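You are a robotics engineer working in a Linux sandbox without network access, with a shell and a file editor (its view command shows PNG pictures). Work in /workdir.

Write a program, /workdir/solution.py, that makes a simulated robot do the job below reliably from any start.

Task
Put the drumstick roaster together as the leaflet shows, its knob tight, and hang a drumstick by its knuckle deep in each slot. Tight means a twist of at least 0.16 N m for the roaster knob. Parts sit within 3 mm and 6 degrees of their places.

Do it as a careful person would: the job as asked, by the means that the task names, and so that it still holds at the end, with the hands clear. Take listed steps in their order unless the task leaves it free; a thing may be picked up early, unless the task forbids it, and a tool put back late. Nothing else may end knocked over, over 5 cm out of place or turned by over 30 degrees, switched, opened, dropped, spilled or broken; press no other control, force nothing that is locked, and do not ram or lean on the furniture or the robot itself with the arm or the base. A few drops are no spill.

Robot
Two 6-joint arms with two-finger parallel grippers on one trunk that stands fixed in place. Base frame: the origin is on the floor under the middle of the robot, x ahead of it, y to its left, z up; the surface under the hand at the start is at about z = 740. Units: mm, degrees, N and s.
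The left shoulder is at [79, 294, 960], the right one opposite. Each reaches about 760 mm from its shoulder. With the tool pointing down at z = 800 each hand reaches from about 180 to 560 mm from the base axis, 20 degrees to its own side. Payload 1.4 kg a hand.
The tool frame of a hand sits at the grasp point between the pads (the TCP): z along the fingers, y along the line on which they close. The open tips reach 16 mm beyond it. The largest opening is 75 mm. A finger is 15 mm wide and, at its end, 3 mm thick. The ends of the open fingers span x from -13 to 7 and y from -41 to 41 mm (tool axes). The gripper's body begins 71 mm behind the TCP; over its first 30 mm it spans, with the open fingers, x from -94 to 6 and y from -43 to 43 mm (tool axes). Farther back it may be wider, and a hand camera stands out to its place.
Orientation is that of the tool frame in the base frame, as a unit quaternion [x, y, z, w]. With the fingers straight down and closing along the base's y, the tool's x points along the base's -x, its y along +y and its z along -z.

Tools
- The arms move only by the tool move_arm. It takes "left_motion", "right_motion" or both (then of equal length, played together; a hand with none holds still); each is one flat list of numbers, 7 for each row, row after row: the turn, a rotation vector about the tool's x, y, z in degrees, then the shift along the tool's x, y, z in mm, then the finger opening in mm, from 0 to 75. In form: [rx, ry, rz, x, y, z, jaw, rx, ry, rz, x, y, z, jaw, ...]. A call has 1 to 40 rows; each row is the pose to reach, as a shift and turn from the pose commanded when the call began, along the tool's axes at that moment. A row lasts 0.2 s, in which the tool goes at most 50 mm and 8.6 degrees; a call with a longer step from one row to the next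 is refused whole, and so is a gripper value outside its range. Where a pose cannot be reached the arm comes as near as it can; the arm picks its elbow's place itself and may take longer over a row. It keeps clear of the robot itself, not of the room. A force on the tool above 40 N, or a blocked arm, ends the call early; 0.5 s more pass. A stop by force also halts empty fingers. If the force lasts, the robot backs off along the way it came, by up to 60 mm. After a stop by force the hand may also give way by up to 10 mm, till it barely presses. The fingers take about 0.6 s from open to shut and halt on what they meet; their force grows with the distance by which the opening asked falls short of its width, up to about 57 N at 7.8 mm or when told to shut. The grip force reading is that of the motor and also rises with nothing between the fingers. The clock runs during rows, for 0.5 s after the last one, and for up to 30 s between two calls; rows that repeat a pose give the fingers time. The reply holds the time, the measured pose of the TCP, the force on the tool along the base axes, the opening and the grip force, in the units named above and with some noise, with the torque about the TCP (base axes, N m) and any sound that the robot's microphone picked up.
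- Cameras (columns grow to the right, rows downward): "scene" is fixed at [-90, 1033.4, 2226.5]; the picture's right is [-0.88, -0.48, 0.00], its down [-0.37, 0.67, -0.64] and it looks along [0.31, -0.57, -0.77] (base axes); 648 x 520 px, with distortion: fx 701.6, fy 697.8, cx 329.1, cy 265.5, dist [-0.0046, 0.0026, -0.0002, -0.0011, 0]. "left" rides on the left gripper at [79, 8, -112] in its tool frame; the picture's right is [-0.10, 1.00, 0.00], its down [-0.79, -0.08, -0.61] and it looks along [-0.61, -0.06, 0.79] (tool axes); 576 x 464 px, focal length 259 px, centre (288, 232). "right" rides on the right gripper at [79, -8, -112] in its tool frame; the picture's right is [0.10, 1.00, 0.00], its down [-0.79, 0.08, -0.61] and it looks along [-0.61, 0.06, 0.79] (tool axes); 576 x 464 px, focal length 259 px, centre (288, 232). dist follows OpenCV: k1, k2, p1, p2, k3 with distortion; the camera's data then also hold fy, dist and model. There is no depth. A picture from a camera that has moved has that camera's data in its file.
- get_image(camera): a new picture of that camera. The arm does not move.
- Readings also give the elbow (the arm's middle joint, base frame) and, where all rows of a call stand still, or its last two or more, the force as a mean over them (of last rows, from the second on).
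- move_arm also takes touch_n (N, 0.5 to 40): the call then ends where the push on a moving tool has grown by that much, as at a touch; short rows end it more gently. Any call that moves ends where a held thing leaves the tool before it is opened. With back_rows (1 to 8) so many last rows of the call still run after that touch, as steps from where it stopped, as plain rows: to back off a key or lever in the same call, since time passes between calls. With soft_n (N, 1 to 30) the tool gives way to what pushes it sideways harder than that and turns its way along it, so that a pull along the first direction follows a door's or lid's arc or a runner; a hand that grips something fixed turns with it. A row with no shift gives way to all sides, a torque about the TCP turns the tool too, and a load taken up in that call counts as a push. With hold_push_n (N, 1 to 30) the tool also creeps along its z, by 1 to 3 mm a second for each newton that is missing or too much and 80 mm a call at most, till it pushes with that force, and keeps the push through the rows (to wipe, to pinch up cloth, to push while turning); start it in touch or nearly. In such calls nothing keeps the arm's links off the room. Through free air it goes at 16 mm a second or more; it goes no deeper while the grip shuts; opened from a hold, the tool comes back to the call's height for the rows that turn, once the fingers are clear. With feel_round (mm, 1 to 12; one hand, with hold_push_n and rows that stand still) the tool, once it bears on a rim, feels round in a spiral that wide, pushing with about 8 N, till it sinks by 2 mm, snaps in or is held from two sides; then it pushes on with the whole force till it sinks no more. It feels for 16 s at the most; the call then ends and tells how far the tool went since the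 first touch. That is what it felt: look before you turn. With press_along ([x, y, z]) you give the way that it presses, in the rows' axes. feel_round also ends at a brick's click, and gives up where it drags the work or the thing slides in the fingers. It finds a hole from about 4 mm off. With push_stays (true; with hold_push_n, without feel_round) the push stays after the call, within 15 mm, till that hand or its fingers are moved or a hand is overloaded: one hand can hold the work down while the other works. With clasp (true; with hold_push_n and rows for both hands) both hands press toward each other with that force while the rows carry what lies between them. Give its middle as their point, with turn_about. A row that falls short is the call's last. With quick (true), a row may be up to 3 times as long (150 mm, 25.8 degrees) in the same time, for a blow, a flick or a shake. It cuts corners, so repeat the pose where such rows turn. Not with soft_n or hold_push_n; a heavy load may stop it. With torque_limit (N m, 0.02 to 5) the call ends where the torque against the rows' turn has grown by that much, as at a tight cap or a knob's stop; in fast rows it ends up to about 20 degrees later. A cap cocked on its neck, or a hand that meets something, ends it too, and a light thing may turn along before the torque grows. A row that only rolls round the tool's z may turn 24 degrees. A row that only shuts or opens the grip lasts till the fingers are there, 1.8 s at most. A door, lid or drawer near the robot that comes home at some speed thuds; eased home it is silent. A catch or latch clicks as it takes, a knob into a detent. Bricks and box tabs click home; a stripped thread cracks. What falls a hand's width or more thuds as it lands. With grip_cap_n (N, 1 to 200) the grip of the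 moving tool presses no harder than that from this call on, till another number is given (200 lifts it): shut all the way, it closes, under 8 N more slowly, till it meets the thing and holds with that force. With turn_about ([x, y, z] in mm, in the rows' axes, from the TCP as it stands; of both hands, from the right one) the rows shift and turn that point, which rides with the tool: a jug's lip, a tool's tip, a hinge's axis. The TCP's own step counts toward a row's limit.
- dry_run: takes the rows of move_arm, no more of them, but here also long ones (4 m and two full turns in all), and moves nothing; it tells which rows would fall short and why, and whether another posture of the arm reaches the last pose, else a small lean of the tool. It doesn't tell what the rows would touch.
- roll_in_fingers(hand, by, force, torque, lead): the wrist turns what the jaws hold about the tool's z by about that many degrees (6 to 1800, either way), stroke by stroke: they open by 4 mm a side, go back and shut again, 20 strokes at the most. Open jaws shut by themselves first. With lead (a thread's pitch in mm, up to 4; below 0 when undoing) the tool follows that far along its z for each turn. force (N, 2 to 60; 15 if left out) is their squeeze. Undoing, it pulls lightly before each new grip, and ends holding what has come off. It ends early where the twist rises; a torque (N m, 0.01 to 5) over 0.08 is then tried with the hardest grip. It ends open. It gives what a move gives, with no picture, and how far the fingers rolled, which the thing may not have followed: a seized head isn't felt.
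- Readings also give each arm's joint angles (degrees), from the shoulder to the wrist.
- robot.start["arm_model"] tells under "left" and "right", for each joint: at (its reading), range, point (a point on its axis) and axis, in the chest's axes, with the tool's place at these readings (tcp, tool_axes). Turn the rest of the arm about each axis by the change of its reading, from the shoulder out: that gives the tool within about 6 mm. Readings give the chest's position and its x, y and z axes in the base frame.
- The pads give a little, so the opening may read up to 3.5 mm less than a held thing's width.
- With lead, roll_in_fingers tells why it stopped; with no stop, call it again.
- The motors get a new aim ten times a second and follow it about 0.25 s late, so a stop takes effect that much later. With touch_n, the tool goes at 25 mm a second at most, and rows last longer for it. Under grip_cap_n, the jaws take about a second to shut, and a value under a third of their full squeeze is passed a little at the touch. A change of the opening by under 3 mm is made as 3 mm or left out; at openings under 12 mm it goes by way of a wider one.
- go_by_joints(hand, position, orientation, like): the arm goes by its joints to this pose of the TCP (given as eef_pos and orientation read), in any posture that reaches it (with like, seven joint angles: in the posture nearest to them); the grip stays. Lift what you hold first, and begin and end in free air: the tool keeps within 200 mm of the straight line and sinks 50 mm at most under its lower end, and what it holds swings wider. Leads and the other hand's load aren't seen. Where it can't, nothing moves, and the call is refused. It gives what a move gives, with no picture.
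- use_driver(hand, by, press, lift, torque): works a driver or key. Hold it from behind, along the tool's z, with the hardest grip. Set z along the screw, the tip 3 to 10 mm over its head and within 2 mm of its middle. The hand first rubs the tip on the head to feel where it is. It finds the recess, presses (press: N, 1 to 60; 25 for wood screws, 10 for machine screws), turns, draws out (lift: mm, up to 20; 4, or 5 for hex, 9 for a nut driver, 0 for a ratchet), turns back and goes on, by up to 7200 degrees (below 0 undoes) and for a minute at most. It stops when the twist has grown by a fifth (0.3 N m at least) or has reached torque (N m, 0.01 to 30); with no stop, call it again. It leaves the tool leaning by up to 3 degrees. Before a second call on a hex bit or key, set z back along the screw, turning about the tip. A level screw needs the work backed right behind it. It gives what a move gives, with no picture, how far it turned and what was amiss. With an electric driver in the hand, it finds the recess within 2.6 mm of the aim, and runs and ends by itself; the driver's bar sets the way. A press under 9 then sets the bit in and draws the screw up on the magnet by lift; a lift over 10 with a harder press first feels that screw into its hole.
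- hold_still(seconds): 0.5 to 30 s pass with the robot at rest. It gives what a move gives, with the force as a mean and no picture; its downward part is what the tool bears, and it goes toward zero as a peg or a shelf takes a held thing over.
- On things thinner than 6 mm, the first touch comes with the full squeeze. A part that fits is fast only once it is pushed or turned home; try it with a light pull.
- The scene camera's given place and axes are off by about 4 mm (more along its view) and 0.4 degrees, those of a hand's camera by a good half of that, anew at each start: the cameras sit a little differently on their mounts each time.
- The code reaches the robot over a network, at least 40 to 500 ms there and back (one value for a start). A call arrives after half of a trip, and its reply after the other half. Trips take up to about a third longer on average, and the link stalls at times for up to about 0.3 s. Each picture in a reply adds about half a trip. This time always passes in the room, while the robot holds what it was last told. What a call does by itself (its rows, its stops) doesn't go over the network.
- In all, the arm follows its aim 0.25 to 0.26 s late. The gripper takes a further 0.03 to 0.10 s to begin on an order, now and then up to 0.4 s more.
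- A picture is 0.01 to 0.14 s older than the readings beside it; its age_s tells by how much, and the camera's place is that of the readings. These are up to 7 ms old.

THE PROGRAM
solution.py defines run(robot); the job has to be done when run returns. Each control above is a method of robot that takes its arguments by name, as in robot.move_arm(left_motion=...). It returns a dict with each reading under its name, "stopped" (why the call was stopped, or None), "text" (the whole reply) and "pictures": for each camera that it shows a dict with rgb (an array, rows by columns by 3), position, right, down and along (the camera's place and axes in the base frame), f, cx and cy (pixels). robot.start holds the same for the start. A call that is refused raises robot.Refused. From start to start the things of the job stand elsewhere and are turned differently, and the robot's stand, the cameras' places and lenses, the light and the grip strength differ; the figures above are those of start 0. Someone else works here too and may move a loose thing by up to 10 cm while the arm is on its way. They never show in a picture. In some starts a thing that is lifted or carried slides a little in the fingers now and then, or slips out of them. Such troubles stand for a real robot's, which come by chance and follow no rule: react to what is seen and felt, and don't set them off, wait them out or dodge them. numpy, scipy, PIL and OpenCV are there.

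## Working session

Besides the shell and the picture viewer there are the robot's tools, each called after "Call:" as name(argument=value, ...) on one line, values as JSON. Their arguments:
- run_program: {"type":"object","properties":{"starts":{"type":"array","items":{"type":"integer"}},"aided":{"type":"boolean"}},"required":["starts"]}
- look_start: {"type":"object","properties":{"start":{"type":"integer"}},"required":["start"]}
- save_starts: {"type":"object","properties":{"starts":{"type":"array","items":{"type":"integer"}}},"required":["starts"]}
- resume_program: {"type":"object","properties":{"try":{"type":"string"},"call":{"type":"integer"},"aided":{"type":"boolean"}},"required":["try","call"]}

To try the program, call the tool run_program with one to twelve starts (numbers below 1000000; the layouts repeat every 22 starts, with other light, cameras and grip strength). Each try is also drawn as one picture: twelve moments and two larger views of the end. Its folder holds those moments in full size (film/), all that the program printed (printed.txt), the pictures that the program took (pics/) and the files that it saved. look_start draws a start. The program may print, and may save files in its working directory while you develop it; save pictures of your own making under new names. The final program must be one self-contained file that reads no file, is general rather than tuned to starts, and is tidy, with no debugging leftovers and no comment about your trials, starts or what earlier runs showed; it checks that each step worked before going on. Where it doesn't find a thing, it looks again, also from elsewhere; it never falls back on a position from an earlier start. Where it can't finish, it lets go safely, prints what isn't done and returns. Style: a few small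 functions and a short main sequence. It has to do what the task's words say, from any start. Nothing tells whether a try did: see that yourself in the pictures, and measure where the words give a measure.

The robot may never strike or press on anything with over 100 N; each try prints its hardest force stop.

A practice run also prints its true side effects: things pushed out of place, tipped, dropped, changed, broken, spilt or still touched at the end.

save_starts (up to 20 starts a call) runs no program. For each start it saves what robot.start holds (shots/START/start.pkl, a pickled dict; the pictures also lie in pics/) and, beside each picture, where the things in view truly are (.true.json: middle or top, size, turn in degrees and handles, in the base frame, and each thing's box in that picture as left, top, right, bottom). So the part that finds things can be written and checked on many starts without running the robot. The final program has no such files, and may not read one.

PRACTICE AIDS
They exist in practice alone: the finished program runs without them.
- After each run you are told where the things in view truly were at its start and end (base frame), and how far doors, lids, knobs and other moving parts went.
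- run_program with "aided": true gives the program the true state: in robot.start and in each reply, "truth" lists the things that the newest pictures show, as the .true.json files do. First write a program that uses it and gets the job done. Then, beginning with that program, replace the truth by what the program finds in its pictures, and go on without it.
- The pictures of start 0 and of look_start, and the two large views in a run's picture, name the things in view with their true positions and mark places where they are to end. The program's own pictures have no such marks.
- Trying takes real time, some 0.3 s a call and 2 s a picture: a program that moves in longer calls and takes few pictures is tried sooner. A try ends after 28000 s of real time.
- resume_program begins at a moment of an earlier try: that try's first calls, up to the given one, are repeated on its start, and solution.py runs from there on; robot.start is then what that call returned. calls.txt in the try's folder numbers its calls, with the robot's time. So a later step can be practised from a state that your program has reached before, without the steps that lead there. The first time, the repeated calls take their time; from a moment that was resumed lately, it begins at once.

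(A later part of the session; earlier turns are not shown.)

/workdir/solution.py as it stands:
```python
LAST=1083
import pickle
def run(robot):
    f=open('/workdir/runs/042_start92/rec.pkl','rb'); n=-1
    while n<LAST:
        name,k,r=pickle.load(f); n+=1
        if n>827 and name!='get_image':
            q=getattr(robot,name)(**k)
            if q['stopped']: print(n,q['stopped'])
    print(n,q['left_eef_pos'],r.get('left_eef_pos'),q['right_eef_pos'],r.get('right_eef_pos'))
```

```bash
cd /workdir; ls; wc -l src/*; cat dev/build.sh; cat dev/ed.py
```

```text
__pycache__
dev
pics
runs
shots
solution.py
src
start0
viz
   115 src/a_base.py
   171 src/b_shapes.py
    71 src/c_parts.py
    99 src/d_kin.py
   197 src/e_view.py
   125 src/f_fit.py
   140 src/g_arm.py
   122 src/h_cell.py
   318 src/i_find.py
   117 src/j_grip.py
   155 src/k_handle.py
    91 src/l_build.py
   154 src/m_knob.py
   223 src/n_hang.py
    93 src/o_main.py
  2191 total
#!/bin/bash
# build.sh experiment.py : source parts + dev tail + experiment
cd /workdir; cat src/*.py dev/tail.py $1 > solution.py; python -m py_compile solution.py && wc -l solution.py
def sub(p,a,b):
    p='/workdir/src/'+p.removesuffix('.py')+'.py'; s=open(p).read(); assert s.count(a)==1,(p,a,s.count(a)); open(p,'w').write(s.replace(a,b))
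def cut(p,a,b,new):
    p='/workdir/src/'+p.removesuffix('.py')+'.py'; s=open(p).read(); i=s.index(a); j=s.index(b,i) if b else len(s); open(p,'w').write(s[:i]+new+s[j:])
```

```bash
cd /workdir; cat src/g_arm.py src/n_hang.py
```

```text
# ---------------------------------------------------------------- an arm

OPEN = 75
FRICTION = np.array([0.2, 0.8, 0.6, 0.42, 0.32, 0.27])   # by how much a joint must be overcommanded to start it
DROOP = np.array([0, -0.08, -0.22, 0.08, 0.08, 0])
SOFTNESS = np.array([0.7, 0.7, 0.7, 5, 5, 5])            # how far it yields to each N m


class Arm:
    """Moves an arm to true poses, making up for its errors and for the friction in its joints."""

    def __init__(self, robot, side):
        self.robot, self.side, self.chain = robot, side, Chain(robot.start, side)
        self.outward = np.sign(self.chain.base[1])
        self.command, self.opening = read_pose(robot.start, side), OPEN
        self.droop, self.drag = DROOP, np.zeros(6)
        self.held, self.hold, self.load = None, None, 0
        self.note(robot.start)

    @property
    def angles(self):
        return self.read + self.chain.bend(self.read, self.load) - np.eye(6)[0] * SWING_PLAY * self.drag

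    @property
    def tool(self):
        return self.chain.forward(self.angles)[0]

    @property
    def hand(self):
        return Body(gripper(self.width), self.tool)

    def note(self, reply):
        self.read = self.chain.from_read(read_pose(reply, self.side))
        self.width = reply[self.side + "_grip_width"]
        if self.held:
            self.held.pose = self.tool @ self.hold

    def send(self, commands, **options):
        """Play commanded poses, one to a row, or to more rows where the step is too long."""
        pairs = list(zip([self.command, *commands], commands))
        counts = [int(max(norm(difference(*pair).reshape(2, 3), axis=1) / (49, 8.4))) + 1 for pair in pairs]
        commands = np.vstack([between(*pair, np.arange(1, count + 1) / count) for pair, count in zip(pairs, counts)])
        for first in range(0, len(commands), 40):
            steps = inverse(self.command) @ commands[first:first + 40]
            rows = np.c_[turn_vector(steps), steps[:, :3, 3], np.full(len(steps), self.opening)]
            reply = self.robot.move_arm(**{self.side + "_motion": rows.round(4).ravel().tolist()}, **options)
            self.note(reply)
            if reply["stopped"] or "out of reach" in reply["text"]:
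                log('STOP', reply["stopped"], [l for l in reply["text"].split("\n") if "out of reach" in l])
                self.anchor(bool(reply["stopped"]))
                raise Trouble(f"the {self.side} arm was stopped: {reply['stopped'] or 'out of reach'}")
            self.command = commands[first:first + 40][-1]

    def anchor(self, done):
        """Make the pose that the arm has the commanded one, after a call that ended somewhere on its way."""
        self.command = self.chain.as_read(self.read)
        if not done:
            place, axes = self.command[:3, 3].tolist(), Rotation.from_matrix(self.command[:3, :3]).as_quat().tolist()
            with contextlib.suppress(self.robot.Refused):
                self.note(self.robot.go_by_joints(hand=self.side, position=place, orientation=axes))

    def command_for(self, angles):
        """The joint angles to command, friction aside, for these true ones."""
        terms = self.chain.error_terms
        carried = terms(angles, self.load)[1] - terms(angles, 0)[1] if self.load else 0
        return angles - self.chain.bend(angles - self.chain.errors[:6], self.load) + self.droop - SOFTNESS * carried

    def play(self, path, **options):
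        """Go through true joint angles, one set to a row."""
        commands, last = [], self.angles
        for angles in path:
            self.drag = np.where(abs(angles - last) > 0.015, np.sign(angles - last), self.drag)
            last = np.where(abs(angles - last) > 0.015, angles, last)
            commands.append(self.command_for(angles) + (0.6 * FRICTION + np.eye(6)[0] * SWING_PLAY) * self.drag)
        self.send(self.chain.as_read(np.clip(commands + commands[-1:], *LIMITS.T)), **options)

    def shiver(self, path, sizes, **options):
        """Go through true joint angles with a shiver of these sizes, which frees the joints of their friction."""
        shiver = np.outer(sizes * (-1.0) ** np.arange(len(sizes)), FRICTION * (1, 1, -1, 1, 1, 1))
        commands = np.array([self.command_for(angles) for angles in path]) + shiver
        self.drag = np.zeros(6)
        self.send(self.chain.as_read(np.clip(commands, *LIMITS.T)), **options)

    def follow(self, corners, pace=30, **options):
        """Go by way of these joint angles, at `pace` mm a row, easing in and out."""
        corners = np.vstack([self.angles, corners])
        fine = np.vstack([np.linspace(a, b, 12, endpoint=False) for a, b in zip(corners, corners[1:])] + [corners[-1]])
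        tools = self.chain.forward(fine)[0]
        turns = norm(turn_vector(inverse(tools[:-1]) @ tools[1:]), axis=1)
        shifts = norm(np.diff(tools[:, :3, 3], axis=0), axis=1)
        way = np.r_[0, np.cumsum(np.maximum(shifts / pace, turns / min(6, pace / 2)) + 1e-6)]
        count = int(way[-1] + min(way[-1], 2)) + 1
        steps = np.minimum(np.minimum(np.arange(count, 0, -1), np.arange(1, count + 1)), 3)
        marks = np.cumsum(steps) / steps.sum() * way[-1]
        self.play(np.array([np.interp(marks, way, column) for column in fine.T]).T, **options)

    def solve(self, tools):
        angles = self.chain.solve(tools)
        if np.min(joint_room(angles - self.chain.errors[:6])) < 0.5:
            raise Trouble(f"a pose is beyond the {self.side} arm's reach")
        return angles

    def slide(self, *tools, pace=12, **options):
        """Go through these poses of the tool in straight lines."""
        stops = [self.tool, *tools]
        way = np.vstack([between(a, b, np.arange(1, 7) / 6) for a, b in zip(stops, stops[1:])])
        self.follow(self.solve(way), pace, **options)

    def settle(self, tool, size=4, within=(1, 2), tries=3):
        """Go to a pose nearby, till the tool is within so much of it sideways and in height."""
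        angles, sizes = self.solve(tool), np.r_[np.geomspace(size, 1, int(2.3 * size)), 0]
        if norm(difference(self.tool, tool)) > 7:
            self.slide(tool)
        for _ in range(tries):
            self.shiver([angles] * len(sizes), sizes)
            gap = difference(self.tool, tool)
            if norm(gap[:2]) < within[0] and abs(gap[2]) < within[1]:
                break
            self.droop = self.droop + 0.75 * (angles - self.angles)

    def grip(self, opening, force=200):
        self.opening = opening
        self.send(self.command[None], grip_cap_n=force)

    def look(self):
        picture = self.robot.get_image(camera=self.side)["pictures"][self.side]
        self.read = self.chain.from_read(picture_pose(picture) @ inverse(self.chain.mount))
        if self.held:
            self.held.pose = self.tool @ self.hold
        return View(picture, self.chain, self.read, self.drag[0], self.width, self.load)

    def balls(self, angles, opening=None, coarse=False):
        """Centres and radii of balls that outline the arm, for each set of joint angles."""
        tools, joints, axes = self.chain.forward(angles)
        hand = COARSE_HAND if coarse else hand_balls(self.width if opening is None else opening)
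        links = np.concatenate([np.linspace(joints[:, k], joints[:, k + 1], 6, axis=1) for k in (1, 2, 3)]
                               + [joints[:, 4:5] + 45 * axes[:, 4:5]], 1)[:, 3:]
        return np.concatenate([apply(tools, hand[:, :3]), links], 1), np.r_[hand[:, 3], np.full(links.shape[1], 42)]


# ---------------------------------------------------------------- hanging the drumsticks

KNUCKLE, KNUCKLE_WIDTH = 111, 23.5   # where the knuckle is on a drumstick
NECK = 102.8                         # where a hanging drumstick meets the wheel's top
DEEP, MOUTH, OUTSIDE = 66.5, 81, 104 # how far from the post it is at the end of a slot, at its mouth, and before it
FIRM = 25                            # the grip's force on a knuckle
RAISED = 5.5                         # how much higher than it will hang it is slid in


def knuckle_grip(lean):
    """The tool's pose in the frame of a drumstick that it holds by the knuckle."""
    return pose(KNUCKLE * UP, aim(lean, 0)) @ pose((2, 0, -PAD))


def in_slot(wheel, slot, radius=DEEP, raised=0, turned=0):
    """The pose of a drumstick that hangs in the slot, or in line with it, this far from the post."""
    place = np.multiply.outer(radius, level(360 / SLOTS * slot)) + (4 - NECK + raised) * UP
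    return wheel.pose @ pose(place, spin(turned))


def hanging_costs(cell, arm, slot, grips):
    """What speaks against sliding a drumstick into the slot, by each of these grips and each way round."""
    wheel, turns = cell.the(WHEEL), np.arange(0, 360, 10)
    outer, inner = (in_slot(wheel, slot, radius, RAISED, turns) @ grips[:, None] for radius in (OUTSIDE + 15, DEEP))
    stops = arm.chain.solve(np.stack([outer, inner, inner @ pose(-BACK * UP), moved(outer, 15 * UP)]))
    joints, costs = joint_room(stops - arm.chain.errors[:6]).min(0), np.full(outer.shape[:2], np.inf)
    good = joints > 6
    if good.any():
        gaps = cell.room(arm, stops[:3, good].reshape(-1, 6), 40, [wheel, *cell.all(DRUMSTICK)]).reshape(3, -1).min(0)
        lean = 1 + inner[good][:, 2, 2] + 0.5 * (stops[1, good, 5] / 60) ** 2
        costs[good] = np.where(gaps > 5, 12 / joints[good] + 8 / np.maximum(gaps, 5) + lean, np.inf)
    return costs, turns


def gap_between(arm, angles, other, other_angles):
    (centres, radii), (balls, widths) = arm.balls(angles, 56), other.balls(other_angles, 56)
    return (norm(centres[:, :, None] - balls[:, None], axis=-1) - radii[:, None] - widths).min()


def meeting(cell, giver, taker, grip, count=1500):
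    """Poses of both tools in which one hand can take the drumstick from the other by this grip."""
    for freedom in (40, 70, 90, 90, 90):
        places = DICE.uniform((300, -200, TABLE + 120), (520, 200, TABLE + 240 + freedom), (count, 3))
        pitches, yaws, rolls = DICE.uniform(-freedom, freedom, (3, count))
        axes = aim(15 + freedom / 2 + 0.6 * pitches, heading((places - taker.chain.base).T) + yaws, rolls)
        taking = pose(places, axes)[:, None]
        sticks = taking @ inverse(grip) @ pose(axes=spin(np.arange(0, 360, 15)))
        giving, taking = np.broadcast_arrays(sticks @ inverse(giver.hold), taking)
        giving, taking, sticks = (poses.reshape(-1, 4, 4) for poses in (giving, taking, sticks))
        stops = [arm.chain.solve(np.stack([tools, tools @ pose(-BACK * UP)], 1))
                 for arm, tools in ((giver, giving), (taker, taking))]
        joints = np.minimum(joint_room(stops[0]), joint_room(stops[1])).min(1)
        costs = 15 / np.maximum(joints - 6, 0.01) + (sticks[:, 2, 3] - TABLE) / 100 + 2 * (1 - sticks[:, 2, 2])
        costs += np.maximum(cell.scan.top.distance(sticks[:, :2, 3]) + 145, 0) / 40
        for k in np.argsort(costs)[:min((costs < 2 + freedom / 10).sum(), 400)]:
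            rooms = [cell.room(arm, angles[k], OPEN, [giver.held]) for arm, angles in zip((giver, taker), stops)]
            if (np.min(rooms) > 25 and gap_between(giver, stops[0][k, :1], taker, stops[1][k]) > 42 - 0.3 * freedom
                    and gaps_to(cell.scenery(giver.held), apply(sticks[k], DRUMSTICK.skin), 0) > 30):
                log('meeting', freedom, costs[k], joints[k], taking[k, :3, 3], stops[0][k, 0].round(), stops[1][k, 0].round(), 'tilt', tilt(sticks[k]))
                return giving[k], taking[k]
    raise Trouble("the hands find no place to meet")


def hand_over(cell, giver, taker, grip):
    """Pass a drumstick that is held by its meat to the other hand, which takes it by the knuckle."""
    stick = giver.held
    taker.grip(OPEN)
    for _ in range(3):
        giving, taking = meeting(cell, giver, taker, grip)
        turned = inverse(giving @ giver.hold) @ taking
        cell.go(giver, giving)
        cell.go(taker, taking @ pose(-BACK * UP))
        views = [taker.look()]
        locate(cell, stick, views, (3, 3, 3, 0.1), [giver.hand], others=slips(giver))
        giver.hold = inverse(giver.tool) @ stick.pose
        if norm(difference(taking, stick.pose @ turned)) < 22:
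            break
    taker.grip(55)
    with way_back(taker):
        taker.settle(stick.pose @ turned @ pose(-12 * UP), within=(2, 3))
        views.append(taker.look())
        views[1].spread = VIEW_SPREAD / 20
        locate(cell, stick, views, (2.5, 2.5, 2.5, 0.1), [giver.hand])
        giver.hold = inverse(giver.tool) @ stick.pose
        close_on(taker, stick, stick.pose @ turned, FIRM, KNUCKLE_WIDTH)
    taker.load = DRUMSTICK.mass
    release(giver)


def watch_slot(cell, arm, slot, tool):
    """Bring the other arm's camera to where it sees the slot's mouth, leaving room for this pose of the tool."""
    neck = apply(in_slot(cell.the(WHEEL), slot, OUTSIDE - 15), NECK * UP)
    stops = arm.solve(np.array([tool, tool @ pose(-BACK * UP)]))
    watch(cell, cell.other(arm), neck, arm.chain.camera(arm.tool)[:3, 3] - neck, stops)


def sight_slot(cell, arm, stick):
    """Find the wheel, as this arm sees it, and with both cameras a drumstick at it."""
    wheel, other = cell.the(WHEEL), cell.other(arm)
    own, beside, hands = arm.look(), other.look(), [arm.hand, other.hand]
    own.spread = beside.spread = VIEW_SPREAD / 5
    find_top(cell, [own], (2, 1.5, 0.5, 3), hands)
    twin = fit(Body(WHEEL, wheel.pose), [beside], cell.scenery(wheel) + hands, (3, 3, 0.5, 0.5))
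    log('twin', twin.support, difference(wheel.pose, twin.pose))
    beside.pose = wheel.pose @ inverse(twin.pose) @ beside.pose
    locate(cell, stick, [own, beside] if twin.support > 0.4 else [own], (2, 2, 2, 0.1), hands, 0.33, slips(arm))
    if arm.held:
        arm.hold = inverse(arm.tool) @ stick.pose


def slide_in(cell, arm, slot):
    """Slide the drumstick that the arm holds by its knuckle to the end of the slot, and leave it there."""
    stick, wheel = arm.held, cell.the(WHEEL)
    costs, turns = hanging_costs(cell, arm, slot, inverse(arm.hold)[None])
    if costs.min() == np.inf:
        raise Trouble("the drumstick can't be brought to its slot as it is held")

    def tool_at(radius, raised):
        return in_slot(wheel, slot, radius, raised, turns[costs.argmin()]) @ inverse(arm.hold)

    cell.go(arm, tool_at(OUTSIDE + 15, RAISED + 10), pace=20)
    watch_slot(cell, arm, slot, tool_at(DEEP, 0))
    with way_back(arm):
        push_in(cell, arm, tool_at)
    askew = wrap(heading(wheel.pose[:, 0]) - heading(cell.the(PAN).pose[:, 0]), 90)
    log('askew', askew)
    if abs(askew) > 3:    # the drumstick takes the wheel back toward the middle of its play
        carry_along([wheel, *hanging(cell).values()], about(wheel.place, spin(-np.clip(askew, -4, 4))))
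    arm.slide(tool_at(DEEP - 3, 0), pace=3)
    release(arm, shiver=0)    # a shiver would shake the other drumsticks
    stick.pose = in_slot(wheel, slot)
    sight_slot(cell, arm, stick)
    log('HUNG', slot, depth(wheel, stick), difference(in_slot(wheel, slot), stick.pose))


def push_in(cell, arm, tool_at):
    """Line the drumstick up with the slot and push it in; arm and post give way, so the aim is beyond the end."""
    stick, wheel = arm.held, cell.the(WHEEL)
    for beyond in range(4, 13, 2):
        if depth(wheel, stick) > MOUTH:
            sight_slot(cell, arm, stick)
            arm.settle(tool_at(OUTSIDE - 4, RAISED))
            log('mouth', difference(tool_at(OUTSIDE - 4, RAISED), arm.tool), 'hold', apply(arm.hold, KNUCKLE * UP))
        radii = np.r_[np.arange(depth(wheel, stick), DEEP - beyond, -1.5), [DEEP - beyond] * 3]
        arm.shiver(arm.solve(tool_at(radii, RAISED)), np.r_[np.full(len(radii) - 3, 2), 1.6, 1.2, 0])
        log('slid', beyond, depth(wheel, stick), neck_place(wheel, stick)[2] - 4)
        sight_slot(cell, arm, stick)
        log('deep', depth(wheel, stick), 'lean', tilt(wheel.pose))
        if depth(wheel, stick) < DEEP + 3:
            return
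        if depth(wheel, stick) > MOUTH:
            arm.slide(tool_at(OUTSIDE + 4, RAISED))
    raise Trouble("a drumstick won't go into its slot")


def neck_place(wheel, stick):
    return apply(inverse(wheel.pose) @ stick.pose, NECK * UP)


def depth(wheel, stick):
    """How far the drumstick's neck is from the post."""
    return norm(neck_place(wheel, stick)[:2])


def hanging(cell, within=WHEEL.radius + 10):
    """The drumsticks that hang on the wheel within this distance of the post, by slot."""
    return {round(heading(neck_place(wheel, stick)) * SLOTS / 360) % SLOTS: stick
            for wheel in cell.all(WHEEL) if wheel in cell.built for stick in cell.all(DRUMSTICK)
            if depth(wheel, stick) < within and abs(neck_place(wheel, stick)[2]) < 20 and tilt(stick.pose) < 30}


def best_slot(cell, arm, slots):
    """The slot that the arm serves next, keeping the wheel balanced: the cost, the slot, the grip, the way round."""
    wheel, grips_there = cell.the(WHEEL), knuckle_grip(np.arange(15, 50, 7.5))
    ways = level(np.arange(SLOTS) * 360 / SLOTS)

    def rank(slot):
        return norm(ways[[slot, *hanging(cell)]].sum(0)).round(1), -norm(in_slot(wheel, slot)[:3, 3] - arm.chain.base)

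    for slot in sorted(slots, key=rank):
        costs, turns = hanging_costs(cell, arm, slot, grips_there)
        if costs.min() < np.inf:
            return costs.min(), slot, grips_there[costs.min(1).argmin()], turns[costs.min(0).argmin()]
    return np.inf, None, None, None


def hang_one(cell):
    """One hand picks a drumstick up by its meat; the other takes it by the knuckle and hangs it in a free slot."""
    hung = hanging(cell)
    loose = [stick for stick in cell.all(DRUMSTICK) if stick not in hung.values()]
    if not loose:
        raise Trouble("no more drumsticks are to be seen")
    options = {arm: best_slot(cell, cell.other(arm), set(range(SLOTS)) - set(hung)) for arm in cell.arms}
    there = np.array([[2 * options[arm][0]] for arm in cell.arms])
    giver = fetch(cell, min(loose, key=lambda stick: (best_grips(cell, stick, stick.pose)[0] + there).min()), there)
    _, slot, grip, _ = options[giver]
    log('HANG slot', slot, 'lean', np.degrees(np.arccos(-grip[2, 2])))
    hand_over(cell, giver, cell.other(giver), grip)
    slide_in(cell, cell.other(giver), slot)
    checkpoint(cell, 'hung')


def hang_deeper(cell, slot):
    """Take a drumstick that hangs near the mouth of its slot out, and slide it in again."""
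    stick, wheel = hanging(cell)[slot], cell.the(WHEEL)
    arm = min(cell.arms, key=lambda arm: best_slot(cell, arm, [slot])[0])
    _, _, grip, turned = best_slot(cell, arm, [slot])
    if grip is None:
        raise Trouble("a drumstick that hangs too far out is beyond reach")
    stick.pose = stick.pose @ pose(axes=spin(heading(in_slot(wheel, slot, turned=turned)[:3, 0] @ stick.pose[:3, :3])))
    arm.grip(KNUCKLE_WIDTH + 22)
    cell.go(arm, stick.pose @ grip @ pose(-BACK * UP))
    watch_slot(cell, arm, slot, stick.pose @ grip)
    sight_slot(cell, arm, stick)
    with way_back(arm):
        arm.settle(stick.pose @ grip @ pose(-25 * UP), within=(2, 3))
        close_on(arm, stick, stick.pose @ grip, FIRM, KNUCKLE_WIDTH)
    arm.load = DRUMSTICK.mass
    way_out = in_slot(wheel, slot, np.array([depth(wheel, stick), OUTSIDE + 15]), RAISED, turned)
    arm.slide(*way_out @ inverse(arm.hold), pace=4)
    slide_in(cell, arm, slot)
```

```bash
cd /workdir; cat src/k_handle.py src/o_main.py src/l_build.py
```

```text
# ---------------------------------------------------------------- looking closely, picking up, putting down

GENTLE = 18   # the grip's force on meat
SLIPS = [(slid, 0) for slid in range(6, 50, 7)]
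SLIPS += [(slid, sign * swung) for swung in range(12, 91, 13) for sign in (1, -1) for slid in (0, 8)]


def viewpoint(cell, arm, point, across=(0, 0, 0), others=(), least=190, count=2000):
    """A pose of the tool from which the camera sees the point from nearby, and across the direction given."""
    pitches, yaws, rolls = (DICE.uniform(*span, count) for span in ((0, 80), (-80, 80), (-25, 25)))
    axes = aim(pitches, heading(point - arm.chain.base) + yaws, rolls)
    rays = unit(np.c_[DICE.uniform(-0.3, 0.3, count), DICE.uniform(-0.55, -0.15, count), np.ones(count)])
    seen = apply(arm.chain.mount, rays * DICE.uniform(least, least + 240, (count, 1)))
    tools = np.vstack([[arm.tool], pose(point - (axes @ seen[..., None])[..., 0], axes)])
    angles, cameras = arm.chain.solve(tools), tools @ arm.chain.mount
    rays, sight = unit(apply(inverse(cameras), point[None])[:, 0]), cameras[:, :3, 3] - point
    costs = norm(sight, axis=1) / 150 + 3 / np.maximum(joint_room(angles), 0.01) + abs(unit(sight)[:, 2] - 0.45)
    costs += 2 * abs(unit(sight[:, :2]) @ unit(np.array(across[:2])))
    costs += 10 * (rays @ unit(np.array([0, -0.35, 1])) < 0.93)
    costs[0] += 10 * (norm(sight[0]) < 0.8 * least) - 0.6
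    scenery = cell.things + [cell.other(arm).hand]
    for first in range(0, (costs < 10).sum(), 100):
        some = np.argsort(costs)[:(costs < 10).sum()][first:first + 100]
        for index in some[np.minimum(cell.apart(arm, angles[some], others), cell.clearance(arm, angles[some])) > 25]:
            if in_sight(point[None] + 25 * unit(sight[index]), point + sight[index], scenery)[0]:
                return tools[index]
    return None


def watch(cell, arm, point, *args, **options):
    """Bring the arm's camera to where it sees the point; the other arm makes way if it is free to."""
    tool, other = viewpoint(cell, arm, point, *args, **options), cell.other(arm)
    if tool is None and not other.held:
        cell.go(other, parked(other))
        tool = viewpoint(cell, arm, point, *args, **options)
    if tool is None:
        raise Trouble(f"the {arm.side} camera can't get a view")
    if norm(difference(arm.tool, tool)) > 1:
        cell.go(arm, tool)


@contextlib.contextmanager
def way_back(arm):
    """If the steps within fail, the arm goes back to where it began them."""
    start = arm.tool
    try:
        yield
    except Trouble:
        with contextlib.suppress(Trouble):
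            arm.slide(start)
        raise


def slips(arm):
    """Poses that the held thing has if it has slid down between the fingers, or swung about them."""
    if not arm.held:
        return []
    closing, pad = arm.tool[:3, 1], apply(arm.tool, PAD * UP)
    return [moved(about(pad, turn(swung * closing)) @ arm.held.pose, slid * (closing * closing[2] - UP))
            for slid, swung in SLIPS if not swung or arm.held.shape in (POST, DRUMSTICK)]


def feel_hold(cell, arm):
    """Find out from the hand's camera how the held thing sits in the fingers."""
    view = arm.look()
    view.spread = VIEW_SPREAD / 20
    locate(cell, arm.held, [view], (2, 2.5, 2, 5 if arm.held.shape is POST else 2), others=slips(arm))
    arm.hold = inverse(arm.tool) @ arm.held.pose


def take_hold(cell, arm, body, tool, force, width):
    """Look at the body from afar and from near by, and grip it where it has this width."""
    grip, loose = inverse(body.pose) @ tool, 0.5 if tilt(body.pose) < 3 and body.shape is not DRUMSTICK else 2
    spread = 3, 1.5, loose, 2 if GRIPS[body.shape][0] < 24 and tilt(body.pose) < 45 else 0.1
    arm.grip(OPEN)
    watch(cell, arm, apply(tool, PAD * UP))
    views, before = [arm.look()], body.pose
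    locate(cell, body, views, spread, least=0.3)
    cell.go(arm, body.pose @ grip @ pose(-BACK * UP))
    views.append(arm.look())
    views[0].spread, views[1].spread = 2 * VIEW_SPREAD, VIEW_SPREAD / 20
    locate(cell, body, views, spread, others=[before])
    arm.grip(min(ajar(body.shape), width + 22))
    with way_back(arm):
        arm.settle(body.pose @ grip @ pose(-30 * UP), within=(2, 3))
        close_on(arm, body, body.pose @ grip, force, width)


def close_on(arm, body, tool, force, width):
    """Move in the last bit and shut the fingers on the body, which has this width there."""
    arm.settle(tool, size=2.4, within=(2, 2), tries=2)
    opening = arm.opening
    arm.grip(0, force)
    log('gripped', arm.width, _R.last[arm.side + '_gripper_force'], difference(tool, arm.tool))
    if not width - 4.5 < arm.width < width + (8 if body.shape is POST else 2.5):
        arm.grip(opening)
        raise Trouble(f"the fingers didn't close well on the {body.shape.name}")
    closing, pad, axis = tool[:3, 1], apply(tool, PAD * UP), body.pose[:3, 2]
    if body.shape is POST:    # it has rolled onto its faces, or else is caught across its corners
        body.pose = body.pose @ pose(axes=spin(wrap(heading(closing @ body.pose[:3, :3]) - 45 * (arm.width > 18), 90)))
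    squared = turn(unit(np.cross(closing, axis)) * np.arcsin(axis @ closing) / RAD)
    centred = closing * (difference(tool, arm.tool)[:3] @ closing)
    arm.held, arm.hold = body, inverse(arm.tool) @ moved(about(pad, squared) @ body.pose, centred)


def fetch(cell, body, there, rise=40):
    """Pick the body up with a grip that will do for its goal; gives the arm that holds it."""
    arm, tool, stopover = plan(cell, body, there)
    take_hold(cell, arm, body, tool, GENTLE if body.shape is DRUMSTICK else 200, GRIPS[body.shape][1])
    arm.load = body.shape.mass
    arm.slide(moved(arm.tool, rise * UP), pace=8)
    if body.shape is not DRUMSTICK:
        feel_hold(cell, arm)
    if stopover is not None:
        put_down(cell, arm, stopover)
        raise Trouble(f"the {body.shape.name} had to be put down, to be gripped anew")
    return arm


def release(arm, shiver=2):
    """Let the held thing's weight off the arm, open the hand and draw it back."""
    here, arm.load, arm.droop = arm.angles, 0, DROOP
    arm.shiver([here] * 4, shiver * np.array([1, 1, 0.75, 0]))
    arm.held = None
    arm.grip(min(arm.width + 17, OPEN))
    arm.slide(arm.tool @ pose(-BACK * UP))


def put_down(cell, arm, poses, drops=(0,)):
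    """Put the held thing down in the handiest of these poses."""
    if arm.held.shape is POST:    # it may lie any way round
        poses = moved(poses, 2 * UP)[..., None, :, :] @ pose(axes=spin(np.arange(0, 90, 22.5)))
    goal = best_way(cell, arm, poses, 55, drops)
    cell.go(arm, moved(goal, 45 * UP) @ inverse(arm.hold))
    with contextlib.suppress(Trouble):
        feel_hold(cell, arm)
    with contextlib.suppress(Trouble):
        arm.slide(goal @ inverse(arm.hold), pace=5, touch_n=15)
    log('put down', difference(goal, arm.held.pose))
    release(arm)


def let_go(cell, arm):
    """Free the hand; what it still holds is put down on a free spot."""
    arm.note(arm.robot.hold_still(seconds=1))
    log('let go', arm.side, arm.width, arm.opening, arm.held and arm.held.shape.name)
    if arm.held and arm.width < 5:
        cell.things, arm.held = cell.scenery(arm.held), None
    if arm.held and arm.held is not cell.other(arm).held:
        by_its_top = arm.held.shape in (POST, DRUMSTICK) and arm.hold[2, 2] < -0.5
        put_down(cell, arm, stopovers(cell, arm.held, aslant=by_its_top, count=25), DROPS)
    elif arm.opening == 0:
        release(arm)


# ---------------------------------------------------------------- the job

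def find_roaster(cell):
    """Find the pan in the scan, near where it was or farther off, and with it all that is on it."""
    pan, scan = cell.the(PAN), cell.scan
    cell.built = cell.built or [pan]
    parts, found = cell.built + list(hanging(cell).values()), scan.refit(Body(PAN, pan.pose), cell.scenery(pan))
    if found.support < 0.5:
        found = best_of([found] + scan.find(PAN, RESTS[PAN][0], scan.around(pan.place, 250), cell.scenery(*parts), 3))
    check(found, 0.33)
    carry_along(parts, found.pose @ inverse(pan.pose))
    if cell.built[1:]:
        find_top(cell, best_views(scan.views, cell.built[-1]), least=0.3)


def find_on_post(cell):
    """See whether the next part is on the post rather than elsewhere, and whether it is home."""
    for shape, (below, over, _, home) in list(SEATS.items())[len(cell.built) - 1:][:1]:
        base, scenery = cell.the(below), cell.scenery(*cell.all(shape))
        guesses = [Body(shape, base.pose @ pose(height * UP)) for height in np.arange(home, over + 10, 10)]
        best = best_of([cell.scan.refit(guess, scenery) for guess in guesses])
        log('on post', shape.name, best.support, best.place - base.place, [b.support for b in cell.all(shape)])
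        if best.support > max([part.support for part in cell.all(shape)], default=0.55):
            cell.things = scenery + [best]
        cell.built += [part for part in cell.all(shape) if seated(part, base)]


def find_in_slots(cell):
    """Look for drumsticks in the slots that are thought to be free."""
    for slot in set(range(SLOTS)) - set(hanging(cell)) if cell.tight else ():
        guesses = [Body(DRUMSTICK, in_slot(cell.the(WHEEL), slot, radius)) for radius in (DEEP, DEEP + 11, DEEP + 20)]
        best = best_of([cell.scan.refit(guess, cell.things) for guess in guesses])
        log('in slot', slot, best.support)
        if best.support > 0.42 and not known_already(cell, best):
            cell.things.append(best)


def look_again(cell):
    """Survey the table anew, and find each thing where it was, where it belongs, or anywhere else."""
    views, cell.scan = survey(cell), None
    cell.scan = Scan(views)
    take_stock(cell, cell.scan, [[PAN]])
    find_roaster(cell)
    hung = hanging(cell).values()
    loose = [cell.scan.refit(body, cell.things) for body in cell.scenery(*cell.built, *cell.all(REST))]
    lost = [body for body in loose if body.support < (0.33 if body in hung else 0.56 if body.shape.small else 0.5)]
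    log('AGAIN', *[f"{b.shape.name[-4:]}{'H' * (b in hung)} {b.support:.2f}" for b in cell.scenery(*cell.built[1:])])
    cell.things = cell.scenery(*lost)
    find_in_slots(cell)
    take_stock(cell, cell.scan, GROUPS, [body for body in lost if body not in hung])
    find_on_post(cell)
    cell.things += [body for body in lost if body.shape in (TRAY, HOLDER, LEAFLET) and not cell.all(body.shape)]
    log('NOW', *[f"{b.shape.name[-4:]} {b.support:.2f}" for b in cell.scenery(*cell.built[1:])], len(cell.built), *[f"{k}:{depth(cell.the(WHEEL), s):.1f}" for k, s in hanging(cell).items()])


def to_do(cell):
    """The steps that are still to be done, in their order, each with its name."""
    hung, deep = hanging(cell), hanging(cell, DEEP + 5)
    parts = list(SEATS)[max(len(cell.built) - 1, 0):]
    steps = [(f"fit the {shape.name}", functools.partial(fit_part, cell, shape)) for shape in parts]
    steps += [("tighten the knob", lambda: (draw_pan(cell, cell.right), tighten(cell, cell.right)))] * (not cell.tight)
    steps += [("hang a drumstick deeper", functools.partial(hang_deeper, cell, k)) for k in hung if k not in deep]
    return steps + [("hang a drumstick", functools.partial(hang_one, cell))] * (SLOTS - len(hung))


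def work(cell):
    """Look at how things stand, do what is left to do, and look at the outcome."""
    for arm in cell.arms:
        let_go(cell, arm)
    (look_again if cell.scan else get_bearings)(cell)
    checkpoint(cell, 'start of work')
    while to_do(cell):
        to_do(cell)[0][1]()
        if not to_do(cell):
            look_again(cell)


def run(robot):
    cell, failures = Cell(robot), []
    while failures.count(len(to_do(cell))) < 8 and len(failures) < 30:
        try:
            work(cell)
            print("The roaster is put together, and a drumstick hangs in each slot.")
            return
        except Exception as trouble:
            log('TROUBLE', trouble, [(f.name, f.lineno) for f in _tb.extract_tb(trouble.__traceback__)][2:]); checkpoint(cell, 'trouble')
            print("Starting over:", trouble)
            failures.append(len(to_do(cell)))
    for arm in cell.arms:
            let_go(cell, arm)
            cell.go(arm, parked(arm))
    print("Not done:", ", ".join(name for name, _ in to_do(cell)) or "the last check")
# ---------------------------------------------------------------- putting the roaster together

# For each part: the part that it goes in or on, and its height in that one's frame when it
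# is over it, when it enters, and when it is home.
SEATS = {POST: (PAN, 36, 35, 7.5), CUP: (POST, 181, 164, 32), LID: (POST, 181, 164, 58),
         TUBE: (POST, 181, 164, 79.2), WHEEL: (POST, 181, 164, 149.3), KNOB: (WHEEL, 31.7, 31.7, 25.3)}


def look_with_both(cell, arm, bodies, spreads):
    """Fit these bodies to a picture from each hand; the other arm's camera is the fixed one."""
    views, other = [arm.look(), cell.other(arm).look()], cell.other(arm)
    scenery, priors = cell.scenery(*bodies) + [arm.hand, other.hand], [(b.pose, s) for b, s in zip(bodies, spreads)]
    views[0].spread, views[1].spread = 3 * VIEW_SPREAD, VIEW_SPREAD / 10
    for body, spread in zip(bodies, spreads):
        search(body, views, scenery + bodies, spread)
    refine(bodies, views, scenery, priors)
    log('both', [(b.shape.name[-5:], round(float(b.support), 2)) for b in bodies], *[difference(p[0], b.pose) for p, b in zip(priors, bodies)], 'view', difference(views[0].pose, views[0].fitted)[:3])
    snap('both', views, bodies, cell, None, 80); tell(*bodies)
    if arm.held:
        arm.hold = inverse(arm.tool) @ arm.held.pose


def base_spread(base):
    return np.diag([1.5, 1.5, 1, 0.2, 0.2, 1] if base.shape is PAN else [1.5, 1.5, 1, 0.5, 0.5, 2])


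def work_down(arm, start, end, radius):
    """Lower the tool with a shiver, circling ever wider, so that what it holds finds its way."""
    count = int(norm(difference(start, end)[:3]) / 1.2) + 1
    shares = np.linspace(0, 1, count)
    tools = moved(between(start, end, shares), level(40 * np.arange(count)) * radius * shares[:, None])
    arm.shiver(arm.solve(np.vstack([tools, [end] * 3])), np.r_[np.full(count, 2.2), 1.7, 1.2, 0])


def seated(part, base):
    where = inverse(base.pose) @ part.pose
    return norm(where[:2, 3]) < 6 and abs(where[2, 3] - SEATS[part.shape][3]) < 4 and tilt(where) < 5


def fit_part(cell, shape):
    """Bring a part to its seat."""
    below, over, enters, home = SEATS[shape]
    part, base = cell.the(shape), cell.the(below)
    goal, rise, drops = base.pose @ pose(home * UP), over + 20 - home, DROPS if shape in (CUP, LID, TUBE) else (0,)
    now = apply(inverse(base.pose), part.place)
    lift = over + 20 - now[2] if norm(now[:2]) < 8 else 40    # it may be stuck part of the way down
    arm = fetch(cell, part, best_grips(cell, part, goal, rise, drops)[0], lift)
    seat = inverse(base.pose) @ best_way(cell, arm, goal, rise, drops)

    def tool_at(height):
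        return base.pose @ pose(height * UP, seat[:3, :3]) @ inverse(arm.hold)

    mouth, hover, low = apply(base.pose, enters * UP), tool_at(over + 20), tool_at(seat[2, 3])
    cell.go(arm, moved(hover, unit((arm.chain.base - mouth) * (1, 1, 0)) * (shape.radius + 15)))
    stops = arm.solve(np.array([hover, low, low @ pose(-BACK * UP)]))
    watch(cell, cell.other(arm), mouth, arm.chain.camera(hover)[:3, 3] - mouth, stops)
    feel_hold(cell, arm)
    look_with_both(cell, arm, [part, base], [own_spread(part, 1.5, 1.5, 1, 1), base_spread(base)])
    arm.settle(tool_at(over + 14), within=(2, 3))
    with way_back(arm):
        thread_on(cell, arm, base, tool_at)
        arm.slide(tool_at(seat[2, 3] - 2), pace=8)
        log('down', seat[2, 3] - home, difference(tool_at(seat[2, 3]), arm.tool))
    release(arm)
    part.pose = base.pose @ pose(home * UP, seat[:3, :3])
    look_with_both(cell, arm, [part, base], [own_spread(part, 1, 4, 1.5, 2), base_spread(base)])
    log('SEAT', difference(base.pose @ pose(home * UP, seat[:3, :3]), part.pose))
    check(part)
    if not seated(part, base):
        raise Trouble(f"the {shape.name} isn't home")
    cell.built.append(part)
    checkpoint(cell, 'done ' + shape.name)


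def thread_on(cell, arm, base, tool_at):
    """Line the held part up with the one below, and lower it till it has entered."""
    part, (_, over, enters, home) = arm.held, SEATS[arm.held.shape]
    inside = max(enters - 14, home - 3)
    for attempt in range(5):
        look_with_both(cell, arm, [part, base], [own_spread(part, 1, 1, 1, 1), base_spread(base) / 2])
        check(part)
        check(base, 0.3)
        arm.settle(tool_at(enters + 8))
        work_down(arm, tool_at(enters + 8), tool_at(inside), 2 + attempt)
        log('entered', difference(tool_at(inside), arm.tool))
        if difference(tool_at(inside), arm.tool)[2] < 6.5:
            return
        arm.settle(tool_at(over + 14), within=(2, 3))
    raise Trouble(f"the {part.shape.name} won't go on")
```

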